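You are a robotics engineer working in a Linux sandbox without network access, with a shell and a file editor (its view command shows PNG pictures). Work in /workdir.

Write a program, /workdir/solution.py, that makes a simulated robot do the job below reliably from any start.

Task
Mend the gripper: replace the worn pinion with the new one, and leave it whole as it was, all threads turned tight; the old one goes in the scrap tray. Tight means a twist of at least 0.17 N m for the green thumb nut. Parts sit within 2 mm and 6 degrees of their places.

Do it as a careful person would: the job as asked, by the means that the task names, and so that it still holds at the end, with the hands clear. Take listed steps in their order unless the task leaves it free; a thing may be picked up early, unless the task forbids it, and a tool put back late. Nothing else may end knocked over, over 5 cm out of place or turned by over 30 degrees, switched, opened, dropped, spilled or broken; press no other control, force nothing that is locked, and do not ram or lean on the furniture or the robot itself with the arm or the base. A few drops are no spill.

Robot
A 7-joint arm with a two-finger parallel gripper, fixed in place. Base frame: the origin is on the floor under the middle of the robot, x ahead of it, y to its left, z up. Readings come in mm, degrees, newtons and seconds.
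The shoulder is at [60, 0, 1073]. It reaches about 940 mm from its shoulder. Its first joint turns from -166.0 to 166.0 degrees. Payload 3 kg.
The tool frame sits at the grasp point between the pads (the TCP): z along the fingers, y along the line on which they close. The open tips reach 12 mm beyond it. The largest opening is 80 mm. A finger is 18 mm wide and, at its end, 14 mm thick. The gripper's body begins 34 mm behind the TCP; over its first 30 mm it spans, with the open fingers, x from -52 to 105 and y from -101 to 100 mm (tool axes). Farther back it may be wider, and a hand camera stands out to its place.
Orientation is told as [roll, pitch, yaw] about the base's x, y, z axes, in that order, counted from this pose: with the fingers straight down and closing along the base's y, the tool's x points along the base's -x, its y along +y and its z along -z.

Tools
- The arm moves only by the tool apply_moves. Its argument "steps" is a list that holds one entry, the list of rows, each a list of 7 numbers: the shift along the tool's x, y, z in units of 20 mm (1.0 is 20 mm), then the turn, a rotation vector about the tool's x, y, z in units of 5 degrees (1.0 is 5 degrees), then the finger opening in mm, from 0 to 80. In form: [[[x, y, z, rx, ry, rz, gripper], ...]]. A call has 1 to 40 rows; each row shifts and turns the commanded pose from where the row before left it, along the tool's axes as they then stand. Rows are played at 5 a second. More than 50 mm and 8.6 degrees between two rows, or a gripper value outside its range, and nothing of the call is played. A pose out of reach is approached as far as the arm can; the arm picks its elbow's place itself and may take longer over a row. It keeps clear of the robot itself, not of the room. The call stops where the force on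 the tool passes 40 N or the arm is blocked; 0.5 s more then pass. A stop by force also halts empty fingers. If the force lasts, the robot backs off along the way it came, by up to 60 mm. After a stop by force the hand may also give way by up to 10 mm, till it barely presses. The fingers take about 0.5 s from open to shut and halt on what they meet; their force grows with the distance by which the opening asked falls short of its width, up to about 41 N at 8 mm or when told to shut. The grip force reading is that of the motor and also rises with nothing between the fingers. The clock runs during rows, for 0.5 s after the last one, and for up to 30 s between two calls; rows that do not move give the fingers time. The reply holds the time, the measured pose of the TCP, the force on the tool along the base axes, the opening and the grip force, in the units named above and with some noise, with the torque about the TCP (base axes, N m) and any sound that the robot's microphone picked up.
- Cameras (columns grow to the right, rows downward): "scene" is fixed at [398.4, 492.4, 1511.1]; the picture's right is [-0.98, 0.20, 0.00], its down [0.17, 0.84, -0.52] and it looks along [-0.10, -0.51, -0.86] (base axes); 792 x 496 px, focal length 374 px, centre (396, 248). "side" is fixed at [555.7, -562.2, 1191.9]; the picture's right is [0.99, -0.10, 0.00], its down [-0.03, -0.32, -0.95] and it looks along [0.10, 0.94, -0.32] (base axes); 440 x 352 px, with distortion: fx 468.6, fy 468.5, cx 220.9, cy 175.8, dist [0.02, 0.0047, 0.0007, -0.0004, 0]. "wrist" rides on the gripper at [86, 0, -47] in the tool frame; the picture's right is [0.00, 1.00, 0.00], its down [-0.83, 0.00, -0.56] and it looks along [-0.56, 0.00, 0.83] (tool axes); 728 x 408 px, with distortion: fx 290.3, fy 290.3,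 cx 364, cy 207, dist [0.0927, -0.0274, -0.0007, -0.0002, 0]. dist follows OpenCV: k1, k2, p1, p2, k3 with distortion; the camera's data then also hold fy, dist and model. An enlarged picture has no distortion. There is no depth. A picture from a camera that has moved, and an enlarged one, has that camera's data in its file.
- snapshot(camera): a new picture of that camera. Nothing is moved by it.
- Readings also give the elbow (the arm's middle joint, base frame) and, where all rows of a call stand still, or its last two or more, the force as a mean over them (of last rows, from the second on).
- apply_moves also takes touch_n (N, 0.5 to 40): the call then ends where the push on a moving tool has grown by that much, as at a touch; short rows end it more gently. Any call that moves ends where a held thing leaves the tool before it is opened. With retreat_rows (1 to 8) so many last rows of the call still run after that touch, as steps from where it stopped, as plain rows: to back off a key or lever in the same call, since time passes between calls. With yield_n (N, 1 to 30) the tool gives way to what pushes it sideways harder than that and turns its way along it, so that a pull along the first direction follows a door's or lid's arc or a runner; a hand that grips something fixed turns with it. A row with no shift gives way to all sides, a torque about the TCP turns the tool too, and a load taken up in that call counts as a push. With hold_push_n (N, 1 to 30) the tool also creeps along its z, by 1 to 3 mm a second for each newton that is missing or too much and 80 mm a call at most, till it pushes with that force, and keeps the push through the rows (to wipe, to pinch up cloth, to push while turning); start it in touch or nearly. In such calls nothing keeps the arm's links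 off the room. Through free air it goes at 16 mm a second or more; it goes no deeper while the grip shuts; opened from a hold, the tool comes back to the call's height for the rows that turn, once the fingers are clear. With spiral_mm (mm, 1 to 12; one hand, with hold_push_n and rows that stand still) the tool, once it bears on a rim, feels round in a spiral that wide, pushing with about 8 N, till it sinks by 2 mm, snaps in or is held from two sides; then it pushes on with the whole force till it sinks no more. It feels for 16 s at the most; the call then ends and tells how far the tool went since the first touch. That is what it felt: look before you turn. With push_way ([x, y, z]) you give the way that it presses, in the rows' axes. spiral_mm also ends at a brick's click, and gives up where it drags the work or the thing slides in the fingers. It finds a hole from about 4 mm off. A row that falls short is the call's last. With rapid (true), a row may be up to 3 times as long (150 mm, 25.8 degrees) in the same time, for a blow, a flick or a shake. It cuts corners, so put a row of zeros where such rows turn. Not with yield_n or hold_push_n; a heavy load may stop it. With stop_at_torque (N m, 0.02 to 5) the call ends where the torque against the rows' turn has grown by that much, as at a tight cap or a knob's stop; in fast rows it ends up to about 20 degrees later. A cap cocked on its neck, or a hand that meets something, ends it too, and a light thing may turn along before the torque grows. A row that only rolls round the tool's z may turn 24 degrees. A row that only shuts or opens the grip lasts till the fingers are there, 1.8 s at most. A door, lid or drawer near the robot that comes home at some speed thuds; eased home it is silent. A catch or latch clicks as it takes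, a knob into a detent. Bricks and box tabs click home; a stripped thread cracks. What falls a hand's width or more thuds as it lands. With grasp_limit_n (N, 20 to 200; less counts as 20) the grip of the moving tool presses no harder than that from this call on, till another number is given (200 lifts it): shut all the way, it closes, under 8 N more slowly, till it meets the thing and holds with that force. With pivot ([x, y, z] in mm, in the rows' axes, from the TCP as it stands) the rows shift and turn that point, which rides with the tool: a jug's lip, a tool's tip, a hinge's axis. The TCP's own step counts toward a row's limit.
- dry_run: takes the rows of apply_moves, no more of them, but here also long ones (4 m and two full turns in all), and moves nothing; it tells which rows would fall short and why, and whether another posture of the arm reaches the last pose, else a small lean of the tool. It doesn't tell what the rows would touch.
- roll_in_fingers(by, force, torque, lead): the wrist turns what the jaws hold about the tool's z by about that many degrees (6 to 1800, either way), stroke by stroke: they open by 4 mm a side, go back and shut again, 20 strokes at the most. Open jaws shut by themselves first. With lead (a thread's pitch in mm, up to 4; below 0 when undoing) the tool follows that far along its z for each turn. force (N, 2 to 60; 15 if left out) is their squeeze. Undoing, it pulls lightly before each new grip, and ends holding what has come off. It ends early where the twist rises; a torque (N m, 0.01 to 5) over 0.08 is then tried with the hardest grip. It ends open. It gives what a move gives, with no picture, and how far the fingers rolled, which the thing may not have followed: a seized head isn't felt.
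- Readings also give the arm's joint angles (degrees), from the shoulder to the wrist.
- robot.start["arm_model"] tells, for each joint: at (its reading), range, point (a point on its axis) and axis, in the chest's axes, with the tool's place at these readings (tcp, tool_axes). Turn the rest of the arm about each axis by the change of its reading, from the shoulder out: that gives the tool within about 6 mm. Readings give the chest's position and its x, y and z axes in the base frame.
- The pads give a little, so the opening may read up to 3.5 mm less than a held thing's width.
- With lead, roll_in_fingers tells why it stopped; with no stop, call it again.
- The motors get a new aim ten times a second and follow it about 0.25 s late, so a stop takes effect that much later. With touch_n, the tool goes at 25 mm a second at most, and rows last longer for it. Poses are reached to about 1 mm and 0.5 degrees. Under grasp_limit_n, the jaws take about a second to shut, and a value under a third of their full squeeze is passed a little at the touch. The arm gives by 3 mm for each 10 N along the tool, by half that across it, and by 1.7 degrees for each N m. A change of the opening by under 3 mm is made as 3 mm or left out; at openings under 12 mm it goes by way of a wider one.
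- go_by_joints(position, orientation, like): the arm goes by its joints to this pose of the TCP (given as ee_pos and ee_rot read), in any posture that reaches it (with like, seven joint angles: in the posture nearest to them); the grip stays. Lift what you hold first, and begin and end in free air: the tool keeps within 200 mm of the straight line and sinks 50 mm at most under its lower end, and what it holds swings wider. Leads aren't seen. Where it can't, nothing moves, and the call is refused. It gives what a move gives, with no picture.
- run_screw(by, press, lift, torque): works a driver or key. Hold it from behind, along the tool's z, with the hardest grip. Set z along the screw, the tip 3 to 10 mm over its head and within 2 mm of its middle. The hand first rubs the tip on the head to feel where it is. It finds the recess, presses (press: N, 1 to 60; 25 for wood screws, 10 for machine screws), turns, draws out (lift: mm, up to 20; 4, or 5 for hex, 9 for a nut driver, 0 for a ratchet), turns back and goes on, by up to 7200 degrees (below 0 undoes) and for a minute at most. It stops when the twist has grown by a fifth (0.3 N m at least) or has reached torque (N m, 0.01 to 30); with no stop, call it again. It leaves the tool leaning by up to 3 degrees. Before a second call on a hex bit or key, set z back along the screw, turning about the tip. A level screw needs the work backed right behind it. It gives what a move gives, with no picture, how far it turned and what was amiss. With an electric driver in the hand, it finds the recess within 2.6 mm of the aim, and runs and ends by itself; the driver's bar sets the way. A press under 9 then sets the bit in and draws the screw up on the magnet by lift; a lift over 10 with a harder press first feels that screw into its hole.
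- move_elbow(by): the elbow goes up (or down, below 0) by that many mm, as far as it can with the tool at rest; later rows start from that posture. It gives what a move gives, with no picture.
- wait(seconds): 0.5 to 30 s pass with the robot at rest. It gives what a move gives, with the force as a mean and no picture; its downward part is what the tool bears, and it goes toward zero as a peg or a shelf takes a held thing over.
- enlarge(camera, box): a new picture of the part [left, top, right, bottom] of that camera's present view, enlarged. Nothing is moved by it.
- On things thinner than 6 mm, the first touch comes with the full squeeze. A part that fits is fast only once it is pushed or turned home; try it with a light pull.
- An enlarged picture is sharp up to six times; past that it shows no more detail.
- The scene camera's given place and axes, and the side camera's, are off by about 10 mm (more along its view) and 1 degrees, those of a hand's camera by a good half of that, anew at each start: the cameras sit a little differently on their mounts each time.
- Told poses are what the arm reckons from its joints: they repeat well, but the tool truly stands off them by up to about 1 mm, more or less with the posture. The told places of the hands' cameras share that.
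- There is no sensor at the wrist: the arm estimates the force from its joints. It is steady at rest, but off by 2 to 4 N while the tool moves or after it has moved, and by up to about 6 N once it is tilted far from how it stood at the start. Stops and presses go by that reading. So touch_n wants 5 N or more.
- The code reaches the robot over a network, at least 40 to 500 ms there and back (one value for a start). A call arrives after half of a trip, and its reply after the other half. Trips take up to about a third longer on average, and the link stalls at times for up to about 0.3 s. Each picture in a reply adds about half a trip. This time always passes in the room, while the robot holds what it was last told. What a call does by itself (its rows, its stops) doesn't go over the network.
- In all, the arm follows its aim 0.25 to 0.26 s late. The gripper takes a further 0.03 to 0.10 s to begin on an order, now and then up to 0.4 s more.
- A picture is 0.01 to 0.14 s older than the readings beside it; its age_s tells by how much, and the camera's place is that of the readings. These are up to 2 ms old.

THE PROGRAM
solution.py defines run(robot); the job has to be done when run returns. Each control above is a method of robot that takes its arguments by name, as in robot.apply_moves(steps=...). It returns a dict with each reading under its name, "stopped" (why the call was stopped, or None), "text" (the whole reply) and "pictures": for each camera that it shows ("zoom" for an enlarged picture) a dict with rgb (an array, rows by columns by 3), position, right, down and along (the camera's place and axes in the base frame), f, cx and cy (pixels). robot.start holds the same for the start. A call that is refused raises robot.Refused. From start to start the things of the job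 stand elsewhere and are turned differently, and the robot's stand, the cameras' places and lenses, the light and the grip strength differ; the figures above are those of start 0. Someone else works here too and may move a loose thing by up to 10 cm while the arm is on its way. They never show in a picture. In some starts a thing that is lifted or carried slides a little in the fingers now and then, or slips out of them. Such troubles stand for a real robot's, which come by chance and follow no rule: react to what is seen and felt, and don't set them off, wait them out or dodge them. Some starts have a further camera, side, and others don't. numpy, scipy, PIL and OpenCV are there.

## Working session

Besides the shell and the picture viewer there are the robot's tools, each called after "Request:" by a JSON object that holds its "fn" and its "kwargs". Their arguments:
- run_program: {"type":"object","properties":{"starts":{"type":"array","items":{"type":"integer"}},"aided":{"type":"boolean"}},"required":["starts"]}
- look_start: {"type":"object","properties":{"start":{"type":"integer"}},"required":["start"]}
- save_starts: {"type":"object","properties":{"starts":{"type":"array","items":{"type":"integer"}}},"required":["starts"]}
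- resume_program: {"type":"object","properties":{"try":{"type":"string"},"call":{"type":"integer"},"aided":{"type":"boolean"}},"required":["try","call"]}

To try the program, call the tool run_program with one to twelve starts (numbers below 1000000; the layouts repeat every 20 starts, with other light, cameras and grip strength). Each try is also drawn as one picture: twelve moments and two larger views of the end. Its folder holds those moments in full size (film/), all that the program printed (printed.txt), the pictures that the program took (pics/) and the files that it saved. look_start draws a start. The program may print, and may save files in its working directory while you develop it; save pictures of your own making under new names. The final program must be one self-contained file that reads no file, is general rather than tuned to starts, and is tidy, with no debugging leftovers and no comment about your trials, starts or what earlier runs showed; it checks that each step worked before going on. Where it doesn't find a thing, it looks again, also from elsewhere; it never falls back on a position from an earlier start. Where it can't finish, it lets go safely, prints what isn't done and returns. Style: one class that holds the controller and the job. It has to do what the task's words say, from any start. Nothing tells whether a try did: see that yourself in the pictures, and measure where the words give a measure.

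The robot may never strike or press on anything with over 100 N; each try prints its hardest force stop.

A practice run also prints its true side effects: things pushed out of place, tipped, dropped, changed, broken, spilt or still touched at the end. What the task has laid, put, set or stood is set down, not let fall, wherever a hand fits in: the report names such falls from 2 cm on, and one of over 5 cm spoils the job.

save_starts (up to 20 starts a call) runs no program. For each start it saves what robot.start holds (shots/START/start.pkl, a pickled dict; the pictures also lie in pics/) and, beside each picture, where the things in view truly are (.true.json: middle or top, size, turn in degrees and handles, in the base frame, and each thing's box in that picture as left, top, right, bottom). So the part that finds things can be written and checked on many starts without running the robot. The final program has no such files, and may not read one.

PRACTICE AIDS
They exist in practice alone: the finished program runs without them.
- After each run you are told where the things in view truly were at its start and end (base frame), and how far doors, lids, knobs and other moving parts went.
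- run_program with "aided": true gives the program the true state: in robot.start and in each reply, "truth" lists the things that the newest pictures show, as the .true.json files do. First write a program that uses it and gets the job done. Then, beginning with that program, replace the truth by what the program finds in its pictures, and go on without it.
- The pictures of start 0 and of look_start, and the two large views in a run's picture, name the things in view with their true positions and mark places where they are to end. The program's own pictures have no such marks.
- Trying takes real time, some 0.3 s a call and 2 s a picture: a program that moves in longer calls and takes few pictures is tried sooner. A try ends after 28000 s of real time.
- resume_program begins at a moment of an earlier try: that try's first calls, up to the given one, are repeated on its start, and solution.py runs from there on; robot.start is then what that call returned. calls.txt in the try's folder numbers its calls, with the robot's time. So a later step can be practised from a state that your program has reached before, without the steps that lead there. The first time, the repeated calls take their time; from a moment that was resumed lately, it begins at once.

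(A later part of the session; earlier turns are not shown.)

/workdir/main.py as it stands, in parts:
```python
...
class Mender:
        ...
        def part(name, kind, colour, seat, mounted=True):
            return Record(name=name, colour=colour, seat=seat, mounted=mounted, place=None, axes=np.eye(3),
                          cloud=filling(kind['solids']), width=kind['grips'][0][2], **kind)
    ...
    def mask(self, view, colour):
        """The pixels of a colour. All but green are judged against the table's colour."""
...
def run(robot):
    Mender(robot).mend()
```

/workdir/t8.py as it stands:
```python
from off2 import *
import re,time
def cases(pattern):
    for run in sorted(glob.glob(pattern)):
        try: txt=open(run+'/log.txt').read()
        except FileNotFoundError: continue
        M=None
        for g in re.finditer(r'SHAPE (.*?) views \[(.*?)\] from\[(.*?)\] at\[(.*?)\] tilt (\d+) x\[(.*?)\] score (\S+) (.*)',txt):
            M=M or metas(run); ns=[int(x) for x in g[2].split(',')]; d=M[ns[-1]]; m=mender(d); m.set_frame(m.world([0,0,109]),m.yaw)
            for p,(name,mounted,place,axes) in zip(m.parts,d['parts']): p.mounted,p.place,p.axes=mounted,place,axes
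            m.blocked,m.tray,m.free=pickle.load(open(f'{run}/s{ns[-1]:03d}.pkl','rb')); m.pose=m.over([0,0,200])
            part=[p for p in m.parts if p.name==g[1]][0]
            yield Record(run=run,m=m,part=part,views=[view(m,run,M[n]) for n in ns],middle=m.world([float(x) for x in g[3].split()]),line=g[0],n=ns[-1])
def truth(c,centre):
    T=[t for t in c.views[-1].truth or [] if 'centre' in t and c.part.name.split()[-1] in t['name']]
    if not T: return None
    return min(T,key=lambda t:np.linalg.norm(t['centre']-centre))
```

```bash
cd /workdir && cat > t11.py <<'E'
from t8 import *
import sys
want={('37',240),('24',429),('1',0),('37',173)}
rows=[]; seen=set()
for c in cases('runs/019_start*'):
    s=c.run.split('start')[1]
    if c.part is not c.m.bridge: continue
    k=(s,c.n if s!='1' else 0)
    if k in want and k not in seen:
        seen.add(k); m=c.m; a=[];b=[]
        for v in c.views:
            im=(255*(v.rgb[...,::-1]/255.)**.7).astype(np.uint8); a.append(im[:,110:618].copy()); k=m.mask(v,c.part.colour); t=m.mask(v,'table'); im=im//2; im[k]=(255,0,255); im[t&~k]=(0,120,0); b.append(im[:,110:618])
        rows+= [np.hstack(a),np.hstack(b)] if c.n!=173 else []
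cv2.imwrite('v/a.jpg',cv2.resize(np.vstack(rows),None,fx=.65,fy=.65,interpolation=cv2.INTER_AREA))
E
python t11.py; sed -n '240,262p' runs/019_start11/calls.txt | cut -c1-200
```

```text
240 460.2 s apply_moves
241 461.2 s apply_moves
242 464.5 s apply_moves
243 466.1 s apply_moves
244 467.3 s apply_moves
245 468.4 s apply_moves
246 469.4 s apply_moves
247 470.4 s apply_moves
248 472.5 s apply_moves
249 475.9 s apply_moves
250 476.0 s enlarge
251 478.2 s apply_moves
252 478.3 s enlarge
253 481.0 s apply_moves
254 482.1 s apply_moves
255 484.2 s apply_moves
256 486.2 s apply_moves
257 486.4 s enlarge
258 488.6 s apply_moves
259 488.8 s enlarge
260 491.3 s apply_moves
261 492.4 s apply_moves
262 494.6 s apply_moves
```

View /workdir/v/a.jpg

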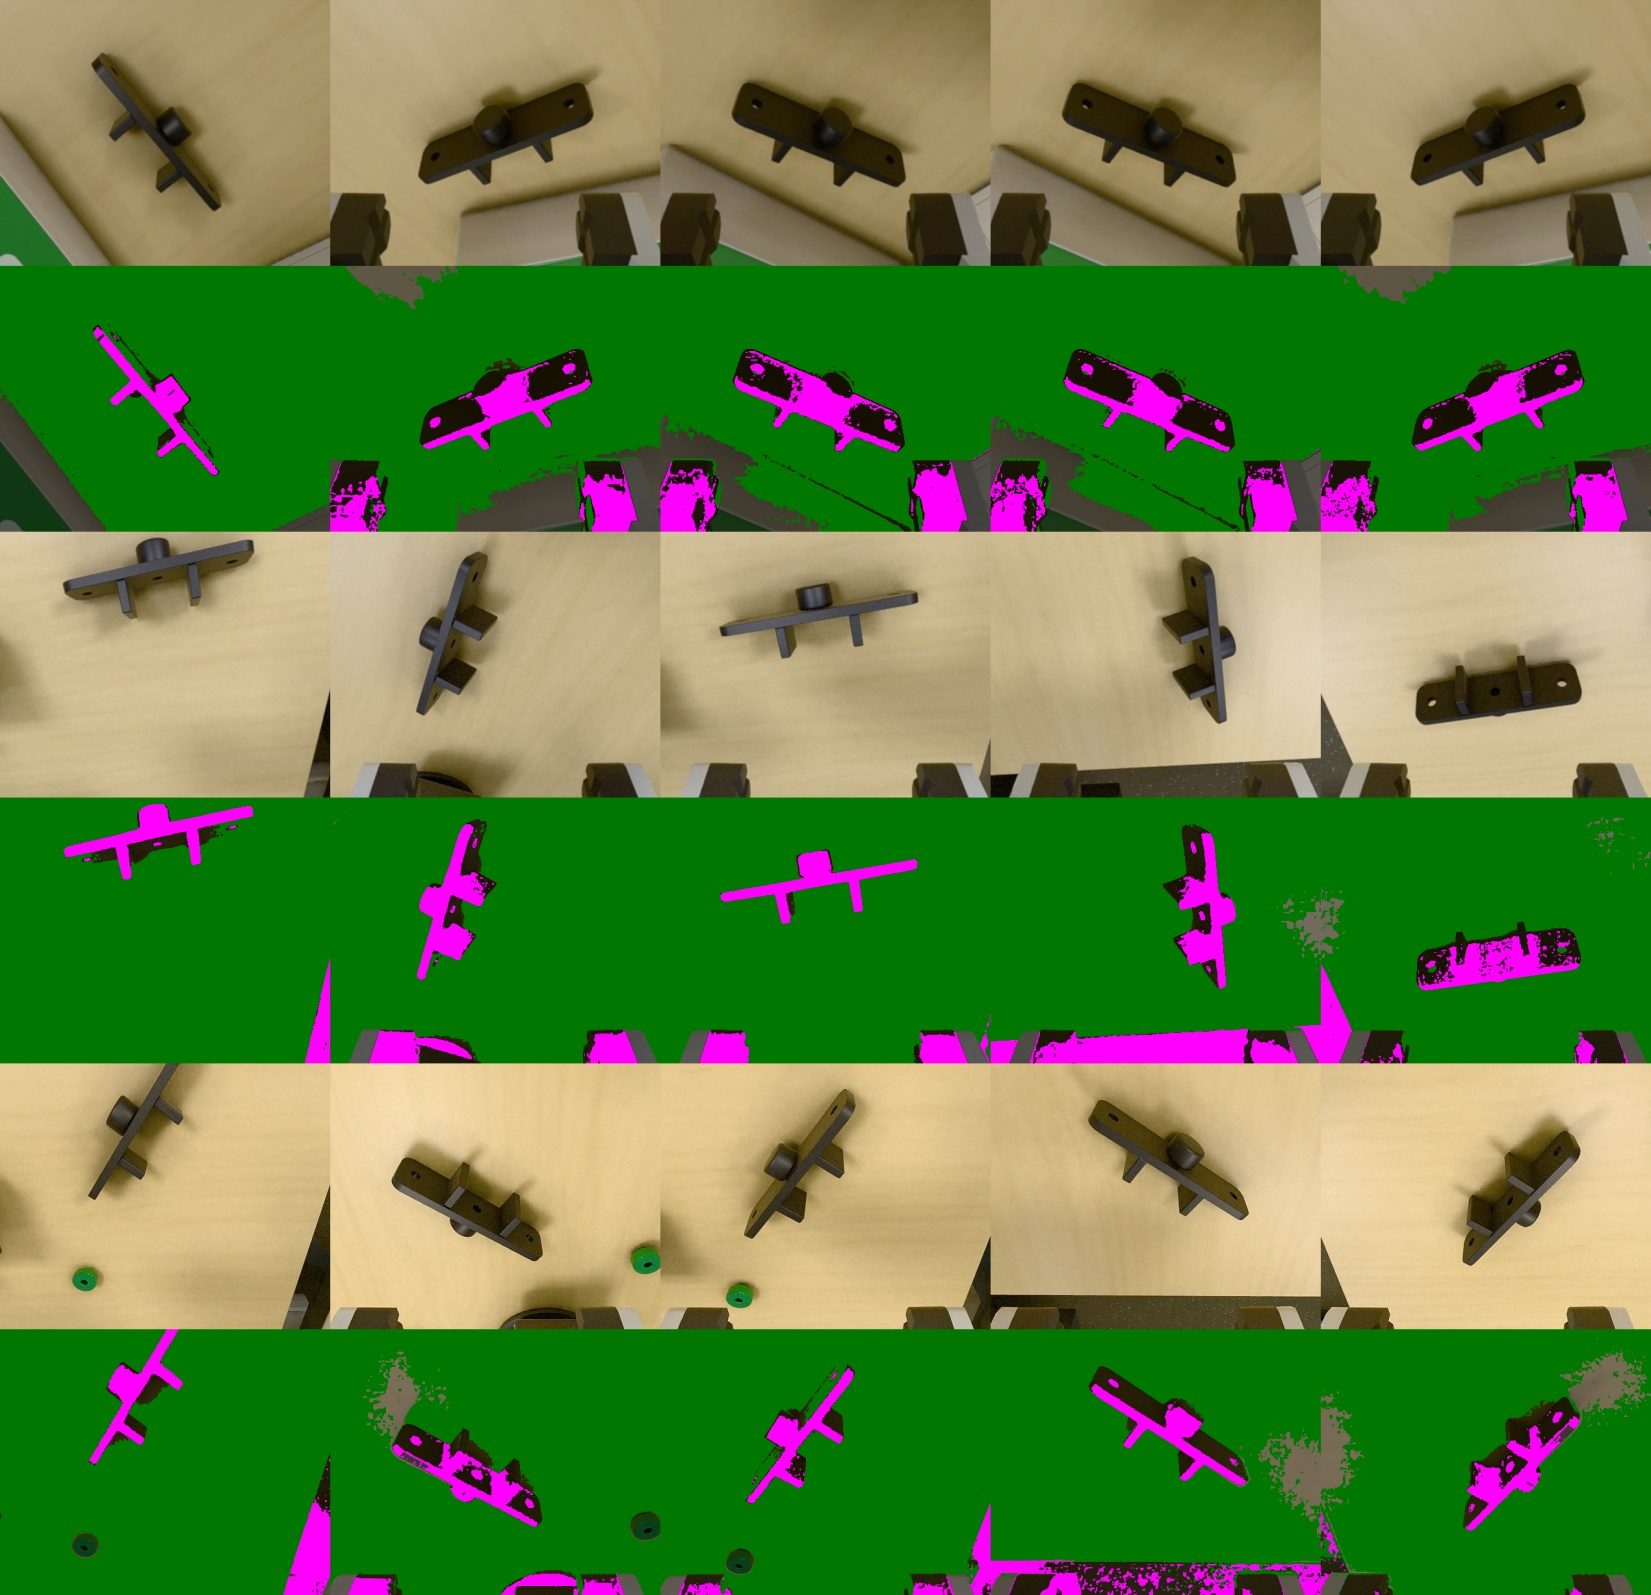

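```bash
cd /workdir && sed -n '/^#22[0-9] /,/^#253/p' runs/019_start11/log.txt | grep "^#.*s " | cut -c1-110 | tail -28; cat > solution.py <<'E'
def run(robot):
    k=['ee_pos','ee_rot','joint angles','elbow']
    print([robot.start.get(x) for x in k])
    r=robot.wait(seconds=.5); print([r.get(x) for x in k])
    r=robot.move_elbow(by=300); print([r.get(x) for x in k]); print(r['text'])
    r=robot.move_elbow(by=300); print([r.get(x) for x in k]); print(r['text'])
    print(robot.start.get('arm_model'))
    r=robot.dry_run(steps=[[[0,0,0,0,14,0,50],[-20,0,0,0,0,0,50]]]); print(r)
    r=robot.dry_run(steps=[[[0,0,-1,0,0,0,50]]]); print(r)
E
```

```text
#220 424s dropping<travel [-92.0 36.5 114.3] [0.1 0.0 156.1] F[-0.2 1.3 0.8] Mz-0.08 w50.0 g0 
#222 429s dropping<travel [-163.8 68.2 101.8] [0.1 0.0 156.0] F[-1.3 -0.9 0.0] Mz-0.13 w50.0 g0 
#224 436s dropping<travel [-118.0 47.5 86.4] [-0.1 -0.1 -14.4] F[-1.7 1.4 0.6] Mz-0.13 w33.0 g0 
#225 437s dropping<travel [-118.5 47.2 43.4] [-0.1 -0.1 -14.3] F[-1.9 0.9 1.9] Mz0.0 w33.0 g0 
#226 439s dropping<feel [-118.1 47.2 22.1] [-0.1 -0.1 -14.3] F[-0.8 1.1 2.4] Mz-0.19 w33.0 g0 
#227 440s dropping<feel [-118.0 47.1 13.3] [-0.1 -0.1 -14.3] F[-1.3 1.4 2.3] Mz-0.16 w33.0 g0 
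#229 442s dropping<grip [-117.9 47.1 13.8] [-0.1 -0.1 -14.3] F[-1.4 1.4 2.2] Mz-0.11 w18.8 g44 
#230 444s dropping<travel [-118.1 46.7 54.2] [-0.1 -0.1 -14.3] F[-1.7 1.9 0.6] Mz-0.08 w18.8 g44 
#231 445s dropping<travel [-148.0 108.3 54.4] [-0.1 0.0 -13.8] F[-2.8 -0.7 -0.7] Mz-0.08 w18.8 g44 
#232 446s dropping<travel [-148.1 107.8 43.4] [-0.1 0.0 -13.9] F[-0.5 1.8 1.0] Mz0.0 w18.8 g44 
#234 448s dropping<feel [-147.6 108.2 20.2] [-0.1 0.0 -13.8] F[-1.1 1.4 1.9] Mz-0.03 w18.8 g44 
#235 450s dropping<feel [-147.8 107.7 13.7] [-0.1 0.0 -13.8] F[-1.4 1.6 2.6] Mz-0.02 w18.8 g44 stopped in row 
#236 451s dropping<grip [-147.8 107.7 13.7] [-0.1 0.0 -13.8] F[-1.2 1.5 2.2] Mz-0.03 w28.8 g0 
#237 453s dropping<travel [-148.4 107.9 131.5] [0.0 0.0 -13.8] F[0.0 0.8 1.0] Mz-0.18 w28.8 g0 
#238 456s dropping<travel [0.0 -0.1 131.3] [0.2 -0.2 90.1] F[-1.8 0.9 -0.3] Mz-0.01 w25.8 g0 
#239 459s dropping<feel [0.3 0.3 90.4] [0.2 -0.2 90.0] F[-0.7 1.3 2.5] Mz-0.01 w25.8 g0 
#240 460s dropping<feel [0.3 -0.7 84.2] [0.2 -0.2 90.0] F[0.3 1.3 0.9] Mz0.03 w25.8 g0 
#241 461s dropping<grip [0.6 -0.4 84.1] [0.2 -0.2 90.0] F[0.8 1.2 1.0] Mz-0.04 w15.9 g44 
#242 464s dropping<feel [0.8 0.9 121.3] [0.2 -0.2 90.0] F[-1.6 1.7 -1.0] Mz-0.14 w15.9 g44 
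#243 466s dropping<travel [-0.2 0.7 163.3] [0.3 -0.2 90.0] F[-0.5 -0.4 -1.9] Mz-0.15 w15.9 g44 
#244 467s dropping<dropping [2.8 -30.6 168.4] [-0.2 0.0 90.0] F[-2.0 1.5 -0.5] Mz-0.16 w15.9 g44 
#245 468s dropping<travel [6.3 -53.7 171.6] [-0.1 -0.1 90.3] F[-0.4 2.6 1.3] Mz0.0 w21.9 g0 
#246 469s dropping<grip [6.1 -54.2 171.8] [-0.1 0.0 90.6] F[-0.9 2.5 2.0] Mz-0.1 w0.0 g34 
#247 470s dropping<grip [6.1 -54.1 171.8] [-0.1 0.0 90.6] F[-0.9 2.5 2.0] Mz-0.11 w33.0 g0 
#248 472s dropping<feel [6.5 -54.0 201.8] [0.0 0.0 90.6] F[-0.1 2.0 -0.5] Mz-0.15 w33.0 g0 
#249 476s dropping<travel [0.1 0.3 157.6] [-0.2 -0.1 0.1] F[-0.7 1.9 0.6] Mz-0.11 w50.0 g0 
#251 478s dropping<travel [10.0 -0.4 157.4] [-0.1 0.0 30.0] F[-2.0 2.3 1.6] Mz-0.07 w50.0 g0 
#253 481s dropping<travel [39.4 -155.7 184.5] [-0.3 0.1 30.8] F[-0.3 1.4 1.8] Mz-0.12 w50.0 g0 out of reach, a
```

Request:
{"fn": "resume_program", "kwargs": {"try": "runs/019_start11", "call": 251}}

```text
start 11: the program ran to its end; ended at 482 s after 5 calls; force stops 0; side effects: none; picture: runs/020_start11/film.png
truly, at the start (base frame, mm): gripper jaw middle [613.0, -251.0, 811.0], turned -90.0 degrees; gripper jaw middle [597.0, -229.0, 811.0], turned 90.0 degrees; pinion middle [592.0, -364.0, 731.0], turned -17.0 degrees; gripper bridge middle [605.0, -240.0, 810.0], turned -90.0 degrees; green thumb nut middle [557.0, -240.0, 822.0], turned -90.0 degrees; green thumb nut middle [653.0, -240.0, 822.0], turned -90.0 degrees; worn pinion middle [605.0, -240.0, 789.0], turned -90.0 degrees; scrap top [625.0, -460.0, 724.0], turned -90.0 degrees; USB cable connector middle [357.0, -582.0, 723.0], turned -180.0 degrees; USB cable connector middle [416.0, -630.0, 723.0], turned 0.0 degrees; USB cable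 middle [410.0, -640.0, 722.0]
truly, at the end (base frame, mm): gripper jaw middle [613.0, -251.0, 811.0], turned -90.0 degrees; gripper jaw middle [597.0, -229.0, 811.0], turned 90.0 degrees; pinion middle [592.0, -364.0, 731.0], turned -17.0 degrees; brass collar middle [457.0, -132.0, 724.0], turned -20.0 degrees; gripper bridge middle [537.0, -67.0, 740.0], turned -93.0 degrees; green thumb nut middle [488.0, -292.0, 726.0], turned -147.0 degrees; green thumb nut middle [665.0, -52.0, 726.0], turned -58.0 degrees; worn pinion middle [606.0, -253.0, 795.0], turned -72.0 degrees; scrap top [625.0, -460.0, 724.0], turned -90.0 degrees; scrap tray middle [625.0, -460.0, 734.0], turned -90.0 degrees; gripper leaflet middle [874.0, -164.0, 853.0], turned -89.0 degrees
[[613.8, -239.5, 877.4], [-0.1, 0.0, 30.0], [-143.2, -53.1, 112.0, 111.4, 58.7, 60.1, -88.5], [323.0, 101.0, 1238.1]]
[[613.9, -239.3, 877.5], [-0.1, 0.0, 29.9], [-143.1, -53.1, 112.0, 111.4, 58.7, 60.1, -88.4], [323.0, 102.0, 1238.0]]
[[613.9, -239.2, 877.5], [-0.2, 0.1, 30.0], [-162.0, -33.0, 136.7, 114.2, 31.6, 45.0, -73.8], [289.0, 15.1, 1305.0]]
t: 480.8
ee_pos: [613.9, -239.2, 877.5]
ee_rot: [-0.2, 0.1, 30.0]
contact_force: [-0.2, 1.6, 1.4]
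moment: [-0.12, -0.07, -0.06]
grip_width: 50.0
finger_force: 0.1
joint angles: [-162.0, -33.0, 136.7, 114.2, 31.6, 45.0, -73.8]
elbow: [289.0, 15.1, 1305.0]
out of reach, approached as far as the arm can: row 1
chest position: [0.1, -0.1, 1073.1]
chest axes: [[1.0, 0.0, 0.0], [0.0, 1.0, 0.0], [0.0, 0.0, 1.0]]
[[613.8, -239.2, 877.4], [-0.1, 0.1, 30.0], [-162.0, -33.0, 136.6, 114.2, 31.8, 45.1, -74.0], [289.0, 15.1, 1305.0]]
t: 481.7
ee_pos: [613.8, -239.2, 877.4]
ee_rot: [-0.1, 0.1, 30.0]
contact_force: [-0.1, 1.9, 1.4]
moment: [-0.11, -0.03, -0.11]
grip_width: 50.0
finger_force: 0.0
joint angles: [-162.0, -33.0, 136.6, 114.2, 31.8, 45.1, -74.0]
elbow: [289.0, 15.1, 1305.0]
out of reach, approached as far as the arm can: row 1
chest position: [0.1, -0.0, 1073.1]
chest axes: [[1.0, 0.0, 0.0], [0.0, 1.0, 0.0], [0.0, 0.0, 1.0]]
{'at': [-73.79, -5.67, -2.81, 129.41, -0.34, 56.41, -76.38], 'range': [[-164.0, 164.0], [-99.0, 99.0], [-164.0, 164.0], [6.0, 174.0], [-164.0, 164.0], [-33.0, 179.0], [-209.0, 119.0]], 'point': [[60.0, 0.0, 0.0], [60.0, 0.0, 0.0], [51.3, 30.0, 314.5], [70.3, -49.9, 322.6], [155.7, -404.9, 177.8], [155.7, -404.9, 177.8], [176.3, -490.1, 70.6]], 'axis': [[0.0, 0.0, 1.0], [0.9603, 0.2791, 0.0], [-0.0276, 0.0948, 0.9951], [0.9727, 0.232, 0.0048], [0.1955, -0.8081, -0.5557], [0.972, 0.2352, -0.0001], [-0.0007, 0.0028, -1.0]], 'slides': [False, False, False, False, False, False, False], 'tcp': [176.2, -489.8, -29.4], 'tool_axes': [[-1.0, 0.0004, 0.0008], [0.0004, 1.0, 0.0028], [-0.0007, 0.0028, -1.0]]}
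{'stopped': None, 'text': 'would fall short: row 2 (row 2: joint 1, 2 at its end (1 is at the shoulder); short by 321.0 mm and 0.0 degrees; no clear posture reaches the last pose from here)', 'would fall short': 'row 2 (row 2: joint 1, 2 at its end (1 is at the shoulder); short by 321.0 mm and 0.0 degrees; no clear posture reaches the last pose from here)', 'pictures': {}}
{'stopped': None, 'text': 'every row is in reach', 'every row is in reach': '', 'pictures': {}}
```

```bash
cd /workdir; ls; wc -l main.py; sed -n 1,420p main.py
```

```text
dev.py
e1.py
e2.py
e3.py
e4.py
e5.py
e6.py
e7.py
e8.py
ed.py
geo.py
lay.py
lib.py
main.py
mk.sh
mont.py
off.py
off2.py
old
pics
runs
shots
solution.py
st.py
start0
t1.py
t10.py
t11.py
t12.py
t13.py
t14.py
t2.py
t3.py
t4.py
t5.py
t5b.py
t6.py
t7.py
t8.py
t9.py
v
vis.py
x1.py
x2.py
x3.py
1247 main.py
"""Replace the worn pinion of a small rack-and-pinion gripper.

Lengths are in mm, angles in degrees. The gripper under repair is called the unit. Its frame has
the origin on the table under the shaft, x along the bridge (away from the robot) and z up.
A part's frame has the origin in the middle of its top face and z along its axis.
A pose of the hand is [x, y, z, roll, lean, yaw], with the yaw not wrapped.
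"""
from functools import lru_cache
from itertools import combinations, product
from types import SimpleNamespace as Record

import cv2
import numpy as np
from scipy.optimize import differential_evolution, least_squares
from scipy.spatial import Delaunay
from scipy.spatial.transform import Rotation

X, Y, Z = np.eye(3)
FINGERS_DOWN = np.diag([-1., 1., -1.])
SHOULDER = np.array([60., 0., 1073.])
WRIST_BACK, WRIST_ASIDE, WRIST_REACH = 207, 88, 716
YAW_RANGE = (-95, 185)          # of the hand, counted from the direction in which the arm points
LEANS = (0, -10, -16, -22, -26, 10, 20, 30, 40, 48, 52, 56)
GIVE = .3                       # of the arm along the tool, for each newton
TIP = 11.7                      # of the fingers, beyond the TCP
CELL, CELLS = 2, 500            # of the map, which is centred on the unit
MARGINS = (0, 2, 4, 7, 10, 14)
STUD, PITCH, THREAD = 48, 1.0, 6.0
JAW_PLACES, JAW_TOP = (-48.3, 48.3), 124
TIGHT = .17
TRAY_HEIGHT, TRAY_FLOOR = 28, 4

# Boxes are (x0, x1, y0, y1, z0, z1).
UNIT = [(-34, 34, -66, 66, 28, 71), (-60, 60, -11, 11, 35, 60), (-3, 3, -3, 3, 58, 93),
        (42, 54, -6, 6, 60, 106), (-54, -42, -6, 6, 60, 106), (-10, 10, 42, 57, 70, 124), (-10, 10, -57, -42, 70, 124),
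        (-46, 46, -26, 26, 0, 8), (-26, 26, -46, 46, 0, 8), (-37, 37, -37, 37, 0, 8), (-28, 28, -28, 28, 0, 30)]
HAND = [(-22, 22, -102, 102, -50, -34), (-33, 33, -102, 102, -105, -50), (-54, -29, -32, 32, -105, -50),
        (66, 106, -16, 16, -75, -34), (30, 90, -10, 10, -110, -62), (-48, 48, -48, 48, -150, -105),
        (-70, 70, -70, 70, -260, -150)]


@lru_cache(4096)
def turn(yaw, lean=0., roll=0.):
    return Rotation.from_euler('xyz', [roll, lean, yaw], degrees=True).as_matrix()


def tool_axes(pose):
    return turn(*pose[:2:-1]) @ FINGERS_DOWN


def heading(vector):
    return np.degrees(np.arctan2(vector[1], vector[0]))


def tilt(axes):
    return np.degrees(np.arctan2(np.hypot(*axes[:2, 2]), axes[2, 2]))


def wrap(angle, period=360):
    return (angle + period / 2) % period - period / 2


def at_height(pose, z):
    return np.r_[pose[:2], z, pose[3:]]


def corners(box, grown=0.):
    return np.array(list(product(*(np.reshape(box, (3, 2)) + [-grown, grown]))), float)


def lattice(low, high, step):
    return np.stack(np.meshgrid(*(np.linspace(a, b, int((b - a) / step) + 2) for a, b in zip(low, high))), -1)


def skin(boxes):
    """Points all over the surfaces of these boxes."""
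    grids = [(lattice(box[::2], box[1::2], 5), box) for box in boxes]
    return np.vstack([grid[((grid == box[::2]) | (grid == box[1::2])).any(-1)] for grid, box in grids])


def filling(solids):
    """Points all through these convex solids, each given by its corners."""
    grids = [(lattice(solid.min(0), solid.max(0), 3), solid) for solid in solids]
    return np.vstack(solids + [grid[Delaunay(solid).find_simplex(grid) >= 0] for grid, solid in grids])


def paint(shape, hulls):
    """The pixels under the hull of any of these sets of picture points."""
    image = np.zeros(shape[:2], np.uint8)
    for hull in hulls:
        cv2.fillConvexPoly(image, cv2.convexHull(np.int32(np.clip(hull, -1e5, 1e5) * 8)), 1, shift=3)
    return image > 0


def fingers(opening):
    half = opening / 2
    return [(-9, 9, *sorted((side * half, side * (half + thick))), *span)
            for side in (-1, 1) for thick, span in ((14, (-6, TIP)), (24, (-34, -6)))]


def circle(radius, count, z=0., x=0.):
    angles = np.arange(count) * 2 * np.pi / count
    return np.c_[x + radius * np.cos(angles), radius * np.sin(angles), np.full(count, z)]


def lathe(*rings):
    return np.vstack([circle(radius, 24, z) for radius, z in rings])


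def outline(points, eye=1e9 * Z):
    """Edge samples along a closed line: the place, and the way to its left as seen from the eye."""
    inward = np.cross(eye - points, np.roll(points, -1, 0) - np.roll(points, 1, 0))
    return np.c_[points, inward / np.linalg.norm(inward, axis=1)[:, None]]


def washer(outer, inner):
    return np.vstack([outline(circle(outer, 40)), outline(circle(inner, 24)[::-1])])


FLANK = np.array([[11.2, -1.4, -12], [12.3, -1.35, -12], [13.5, -1.1, -12], [14.8, -.75, -12], [15.9, -.4, -12]])
TEETH = [np.vstack([FLANK, FLANK[::-1] * [1, -1, 1]]) @ turn(k * 360 / 14) for k in range(14)]
PLATE = np.vstack([circle(7.5, 12, z, x) + y * Y for x, y, z in product((-52.4, 52.4), (-8.3, 8.3), (-13.9, -19.7))])

# solids: convex pieces; face: edges that show from above; grips: where on its axis the fingers may take it,
# along which of its axes they then close (None: any way across) and its width there, the usual one first;
# rise: TCP over the top face in that grip; lift: travel till it is off its shaft or studs;
# period: turn after which it is the same (0: round).
NUT = dict(solids=[lathe((11.15, 0), (11.9, -.8), (11.9, -8.8)), lathe((8.2, -8.8), (8.2, -13))],
           face=washer(11.15, 3.5), grips=[(-4.5, None, 23), (-6.5, Z, 13)],
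           height=13, radius=12, rise=1.5, lift=10, period=0)
BRIDGE = dict(solids=[PLATE, lathe((10.8, -.5), (10.8, -14)), corners((19.5, 25, -14, 14, -39.6, -19)),
                      corners((-25, -19.5, -14, 14, -39.6, -19))],
              face=np.vstack([outline(circle(3.5, 8, -13.9, x)[::-1]) for x in (-STUD, STUD)]),
              grips=[(-5, X, 21), (-32, X, 50), (-5, None, 21), (-17, Y, 31), (-10, Z, 20)],
              height=39.6, radius=62, rise=0, lift=23, period=360)
COLLAR = dict(solids=[lathe((9.3, 0), (10, -.7), (10, -8.5))], face=washer(9.3, 4.2),
              grips=[(-4.5, None, 19), (-4.5, Z, 9)], height=9, radius=10, rise=4.5, lift=13, period=0)
PINION = dict(solids=[lathe((8.5, 0), (8.5, -12)), lathe((11.4, -12), (11.4, -22))]
              + [np.vstack([tooth, tooth - 10 * Z]) for tooth in TEETH],
              face=np.vstack([washer(8.3, 3.3)] + [outline(tooth)[[1, 2, 3, 6, 7, 8]] for tooth in TEETH]),
              grips=[(-5, None, 16), (-17, None, 31), (-11, Z, 22)],
              height=22, radius=16, rise=4.5, lift=35, period=360 / 14)
JAW = Record(solids=[], face=np.array([[x, y, 0, 0, -np.sign(y), 0] for x in range(-7, 8) for y in (-3.2, 3.2)]))


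class Mender:
    """Controller and job. A step that fails its check raises RuntimeError."""

    def __init__(self, robot):
        self.robot, self.reply = robot, robot.start
        self.pose, self.doubt = self.measured(), 1.
        self.opening = float(np.clip(self.reply['grip_width'], 0, 80))
        self.mount = np.zeros(6)
        self.hand = skin(HAND)
        self.held = self.jaws = None
        self.origin = self.axes = self.yaw = self.table_colour = None
        self.free, self.blocked, self.tray = np.zeros((3, CELLS, CELLS), bool)
        self.overviews, self.missed = [], []
        self.lens = robot.start['pictures']['wrist']
        back = tool_axes(self.pose).T
        self.eye = back @ (self.lens['position'] - self.pose[:3])
        self.eye_axes = self.told_axes(self.lens) @ back.T

        def part(name, kind, colour, seat, mounted=True):
            return Record(name=name, colour=colour, seat=seat, mounted=mounted, place=None, axes=np.eye(3),
                          cloud=filling(kind['solids']), width=kind['grips'][0][2], **kind)
        self.nuts = [part('near nut', NUT, 'green', 109 * Z - STUD * X),
                     part('far nut', NUT, 'green', 109 * Z + STUD * X)]
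        self.bridge = part('bridge', BRIDGE, 'black', 110 * Z)
        self.collar = part('collar', COLLAR, 'brass', 89 * Z)
        self.worn = part('worn pinion', PINION, 'brown', 80 * Z)
        self.new = part('new pinion', PINION, 'white', 80 * Z, mounted=False)
        self.parts = [*self.nuts, self.bridge, self.collar, self.worn, self.new]

    # ---- Motion

    def measured(self):
        position, (roll, lean, yaw) = self.reply['ee_pos'], self.reply['ee_rot']
        near = heading(position - SHOULDER) - self.reply['joint angles'][6]
        return np.r_[position, roll, lean, near + wrap(yaw - near)]

    def play(self, poses, opening, **options):
        """Lead the hand through these poses, one a row, and keep track of the commanded pose.

        Returns whether the call ran to its end.
        """
        start, rows = self.pose, []
        for before, after in zip([start, *poses], poses):
            back = tool_axes(before).T
            spin = Rotation.from_matrix(back @ tool_axes(after)).as_rotvec(degrees=True)
            rows.append([*map(float, back @ (after - before)[:3] / 20), *map(float, spin / 5), float(opening)])
        self.reply = self.robot.apply_moves(steps=[rows], **options)
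        self.opening = opening
        stopped, now, way = self.reply['stopped'], self.measured(), poses[-1] - start
        short = 'out of reach' in self.reply['text']
        if short or 'hold_push_n' in options or (stopped and "row's line" not in stopped):
            self.pose, self.doubt = now, 1.
            if 'hold_push_n' in options:
                self.pose[2] -= GIVE * max(self.reply['contact_force'][2], 0)
        elif stopped:
            self.pose, self.doubt = start + way * np.clip((now - start) @ way / (way @ way), 0, 1), self.doubt + .2
        else:
            self.pose, self.doubt = poses[-1], self.doubt + .01
            if not options and self.reply['finger_force'] < 5:
                gain = self.doubt / (self.doubt + 1)
                self.pose, self.doubt = self.pose + gain * (now - self.pose), gain
        if self.held and self.reply['grip_width'] < self.held.span - 6:
            self.held = None
            raise RuntimeError('it slipped out of the fingers')
        if short:
            raise RuntimeError('a pose is out of reach')
        if stopped and not options:
            raise RuntimeError('the hand met something')
        return not stopped

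    def move(self, pose, opening=None, step=40., **options):
        """Go straight to a pose, by at most step mm a row. Returns whether the hand got there."""
        way = pose - self.pose
        count = int(max(np.linalg.norm(way[:3]) / step, np.linalg.norm(way[3:]) / 8)) + 1
        poses = [*np.linspace(self.pose, pose, count + 1)[1:]] + [pose] * (not options)
        opening = self.opening if opening is None else opening
        return all(self.play(poses[k:k + 40], opening, **options) for k in range(0, len(poses), 40))

    def feel(self, z, step=2., force=7):
        """Go up or down to height z, or till the hand meets something. Returns whether it got there."""
        return self.move(at_height(self.pose, z), step=step, touch_n=force)

    def grip(self, opening):
        self.play([self.pose], opening)

    def spin(self, yaw, opening, rate=23., **options):
        """Set the fingers, then turn the hand about its own axis."""
        count = int(abs(yaw - self.pose[5]) / rate) + 1
        return self.play(list(np.linspace(self.pose, np.r_[self.pose[:5], yaw], count + 1)), opening, **options)

    def travel(self, pose, opening=None, stay_high=False):
        """Go to a pose over everything in the way; with stay_high, stop where things come near."""
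        opening = self.opening if opening is None else opening
        body, heights, route = self.body(max(opening, self.opening)), self.heights()[-1], self.route(pose)
        level = max(self.lowest(on_way, body, heights) for ends in zip([self.pose, *route], route)
                    for on_way in np.linspace(*ends, 25))
        level = max(level, self.origin[2] + 45 + (self.held.height if self.held else 0))
        self.missed.append(pose)
        if level > self.pose[2] + 1:
            self.move(at_height(self.pose, level))
        for corner in route:
            self.move(at_height(corner, max(level, corner[2])), opening)
        z = max(pose[2] + 30, self.lowest(pose, body, heights)) if stay_high else pose[2]
        if self.pose[2] > z + 2:
            self.move(at_height(pose, z))
        self.missed.pop()

    # ---- Reach and clearance

    @staticmethod
    def reachable(pose):
        wrist = pose[:3] - WRIST_BACK * tool_axes(pose)[:, 2] - SHOULDER
        out, aside = np.hypot(*wrist[:2]), pose[5] - heading(wrist)
        slope = np.radians(pose[4]) * np.cos(np.radians(aside))
        span = np.hypot(out - WRIST_ASIDE * np.cos(slope), wrist[2] + WRIST_ASIDE * np.sin(slope))
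        return 250 < span < WRIST_REACH and YAW_RANGE[0] <= aside <= YAW_RANGE[1]

    def within_reach(self, *poses):
        """These poses, drawn toward the robot till the way from the first to the last is in reach; or none."""
        for share in np.arange(0, .5, .02):
            nearer = [pose - share * np.r_[pose[:2] - SHOULDER[:2], 0, 0, 0, 0] for pose in poses]
            if all(map(self.reachable, np.linspace(nearer[0], nearer[-1], 20)[1:-1])):
                return nearer
        return []

    def route(self, pose):
        """The corners of a way to this pose that stays in reach."""
        between = self.within_reach(self.pose, pose)
        return [*between, pose] if between and (between[-1] != pose).any() else [pose]

    def world(self, local):
        return np.asarray(local, float) @ self.axes.T + self.origin

    def local(self, points):
        return (points - self.origin) @ self.axes

    def cell(self, points):
        """Index into the map of these places."""
        index = np.clip(np.rint(self.local(points)[..., :2] / CELL).astype(int) + CELLS // 2, 0, CELLS - 1)
        return index[..., 0], index[..., 1]

    def map_places(self, height):
        steps = (np.arange(CELLS) - CELLS // 2) * CELL
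        return self.world(np.stack(np.meshgrid(steps, steps, [height], indexing='ij'), -1)[:, :, 0])

    def footprint(self, points):
        """The cells under the hull of these points."""
        return paint(self.free.shape, [np.c_[self.cell(points)[::-1]]])

    def solids(self, parts):
        """The convex pieces of the unit, and of those of these parts whose places are known."""
        return [self.world(corners(box)) for box in UNIT] + [
            solid @ part.axes.T + part.place for part in parts if part.place is not None for solid in part.solids]

    def relief(self, without=None):
        """Height over the table of the tray, the unit, the parts that lie about and all else.

        What hides the table is taken to rise steeply from its near edge.
        """
        rows = np.arange(CELLS)[:, None]
        depth = (rows - np.maximum.accumulate(~self.blocked * rows)) * CELL
        relief = np.float32(self.blocked * np.minimum(25 + 2 * depth, 280))
        floor = cv2.erode(np.uint8(self.tray), np.ones((7, 7))) > 0
        relief[self.tray] = np.where(floor, 0, TRAY_HEIGHT + 4)[self.tray]
        for solid in self.solids(part for part in self.parts if part is not without):
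            relief = np.maximum(relief, self.footprint(solid) * np.float32(solid[:, 2].max() - self.origin[2]))
        return relief

    def heights(self, without=None):
        """The relief grown by each of the margins. The bare table doesn't count."""
        relief = self.relief(without)
        grown = [cv2.dilate(relief, cv2.getStructuringElement(cv2.MORPH_ELLIPSE, (2 * (m // CELL) + 1,) * 2))
                 for m in MARGINS]
        return [np.where(g > 0, g + m, -50) + self.origin[2] for g, m in zip(grown, MARGINS)]

    def body(self, opening):
        """Points all over the hand and what it holds, in the tool's frame."""
        if self.held is None:
            return np.vstack([self.hand, skin(fingers(opening))])
        carried = self.held.cloud @ self.held.hand_axes.T + self.held.hand_place
        return np.vstack([self.hand, skin(fingers(self.held.span + 12)), carried])

    def lowest(self, pose, body, heights):
        """The least height of the TCP at which the body is over these heights."""
        points = body @ tool_axes(pose).T + at_height(pose[:3], 0)
        return (heights[self.cell(points)] - points[:, 2]).max()

    def clearance(self, pose, body, heights):
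        """The widest of the margins that the body keeps at this pose, or -1."""
        points = body @ tool_axes(pose).T + pose[:3]
        cells = self.cell(points)
        return max((m for m, h in zip(MARGINS, heights) if (h[cells] <= points[:, 2]).all()), default=-1)

    def yaws(self, place):
        return heading(place - SHOULDER) + np.arange(YAW_RANGE[0] + 5, YAW_RANGE[1], 10)

    def best_option(self, options, heights, least, allowed=lambda option: True):
        """The option in reach that is best for its cost and the room round its body at its pose, or None.

        Poses like one at which the hand has failed are passed over.
        """
        best, lowest_cost = None, np.inf

        def full_cost(option, body):
            room = self.clearance(option.pose, body, heights)
            return option.cost + 3 * (MARGINS[-1] - room) + 50 * max(4 - room, 0) if room >= least else np.inf
        for option in sorted(options, key=lambda option: option.cost):
            if (option.cost < lowest_cost and full_cost(option, option.body[::23]) < lowest_cost
                    and self.reachable(option.pose) and allowed(option)
                    and all(np.linalg.norm(option.pose - pose) > 12 for pose in self.missed)):
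                cost = full_cost(option, option.body)
                if cost < lowest_cost:
                    best, lowest_cost = option, cost
        return best

    # ---- Seeing

    @staticmethod
    def told_axes(picture):
        return Rotation.from_matrix([picture[k] for k in ('right', 'down', 'along')]).as_matrix()

    def aim(self, view):
        """Set the view's camera from the told one and the measured error of its mount."""
        view.position = view.told_position + self.mount[:3] @ view.told_axes
        view.axes = Rotation.from_rotvec(self.mount[3:], degrees=True).as_matrix().T @ view.told_axes
        return view

    def look(self, target=None, radius=None):
        """A picture of the hand camera without distortion: all that it sees, or a ball round target."""
        if target is None:
            picture = self.robot.snapshot(camera='wrist')['pictures']['wrist']
        else:
            axes, lens = tool_axes(self.pose), self.lens
            eye = self.aim(Record(told_position=self.pose[:3] + axes @ self.eye, told_axes=self.eye_axes @ axes.T))
            ray = eye.axes @ (target - eye.position)
            slope = ray[:2] / ray[2]
            middle = slope * (1 + lens['dist'][0] * slope @ slope) * lens['f'] + [lens['cx'], lens['cy']]
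            size = np.array(lens['rgb'].shape[1::-1])
            half = size * np.clip(radius * lens['f'] / ray[2] * np.sqrt(1 + slope @ slope) / size[1], 1 / 12, .49)
            middle = np.clip(middle, half, size - half)
            box = [int(edge) for edge in (*(middle - half), *(middle + half))]
            picture = self.robot.enlarge(camera='wrist', box=box)['pictures']['zoom']
        rgb, focal, centre = picture['rgb'], picture['f'], np.array([picture['cx'], picture['cy']]) - .5
        if picture.get('dist') is not None:
            matrix = np.array([[focal, 0, centre[0]], [0, focal, centre[1]], [0, 0, 1]])
            rgb = cv2.undistort(rgb, matrix, np.array(picture['dist'], float))
        axes = self.told_axes(picture)
        position, tool = np.array(picture['position']), axes.T @ self.eye_axes
        return self.aim(Record(rgb=rgb, focal=focal, centre=centre, told_position=position, told_axes=axes, tool=tool,
                               tcp=position - tool @ self.eye, opening=self.reply['grip_width']))

    @staticmethod
    def project(view, points):
        rays = (points - view.position) @ view.axes.T
        return rays[..., :2] / np.maximum(rays[..., 2:], 1) * view.focal + view.centre

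    @staticmethod
    def ray(view, pixel):
        way = np.r_[(pixel - view.centre) / view.focal, 1] @ view.axes
        return way / np.linalg.norm(way)

    def sample(self, view, image, points):
        pixels = np.float32(self.project(view, points))
        return cv2.remap(np.float32(image), pixels, None, cv2.INTER_LINEAR)

    def covered(self, view, solids):
        """The pixels that show any of these convex solids."""
        return paint(view.rgb.shape, [self.project(view, solid) for solid in solids
                                      if ((solid - view.position) @ view.axes[2] > 5).all()])

    @staticmethod
    def finger_solids(view, grown):
        return [corners(box, grown) @ view.tool.T + view.tcp for box in fingers(view.opening)]

    def unhidden(self, view):
```

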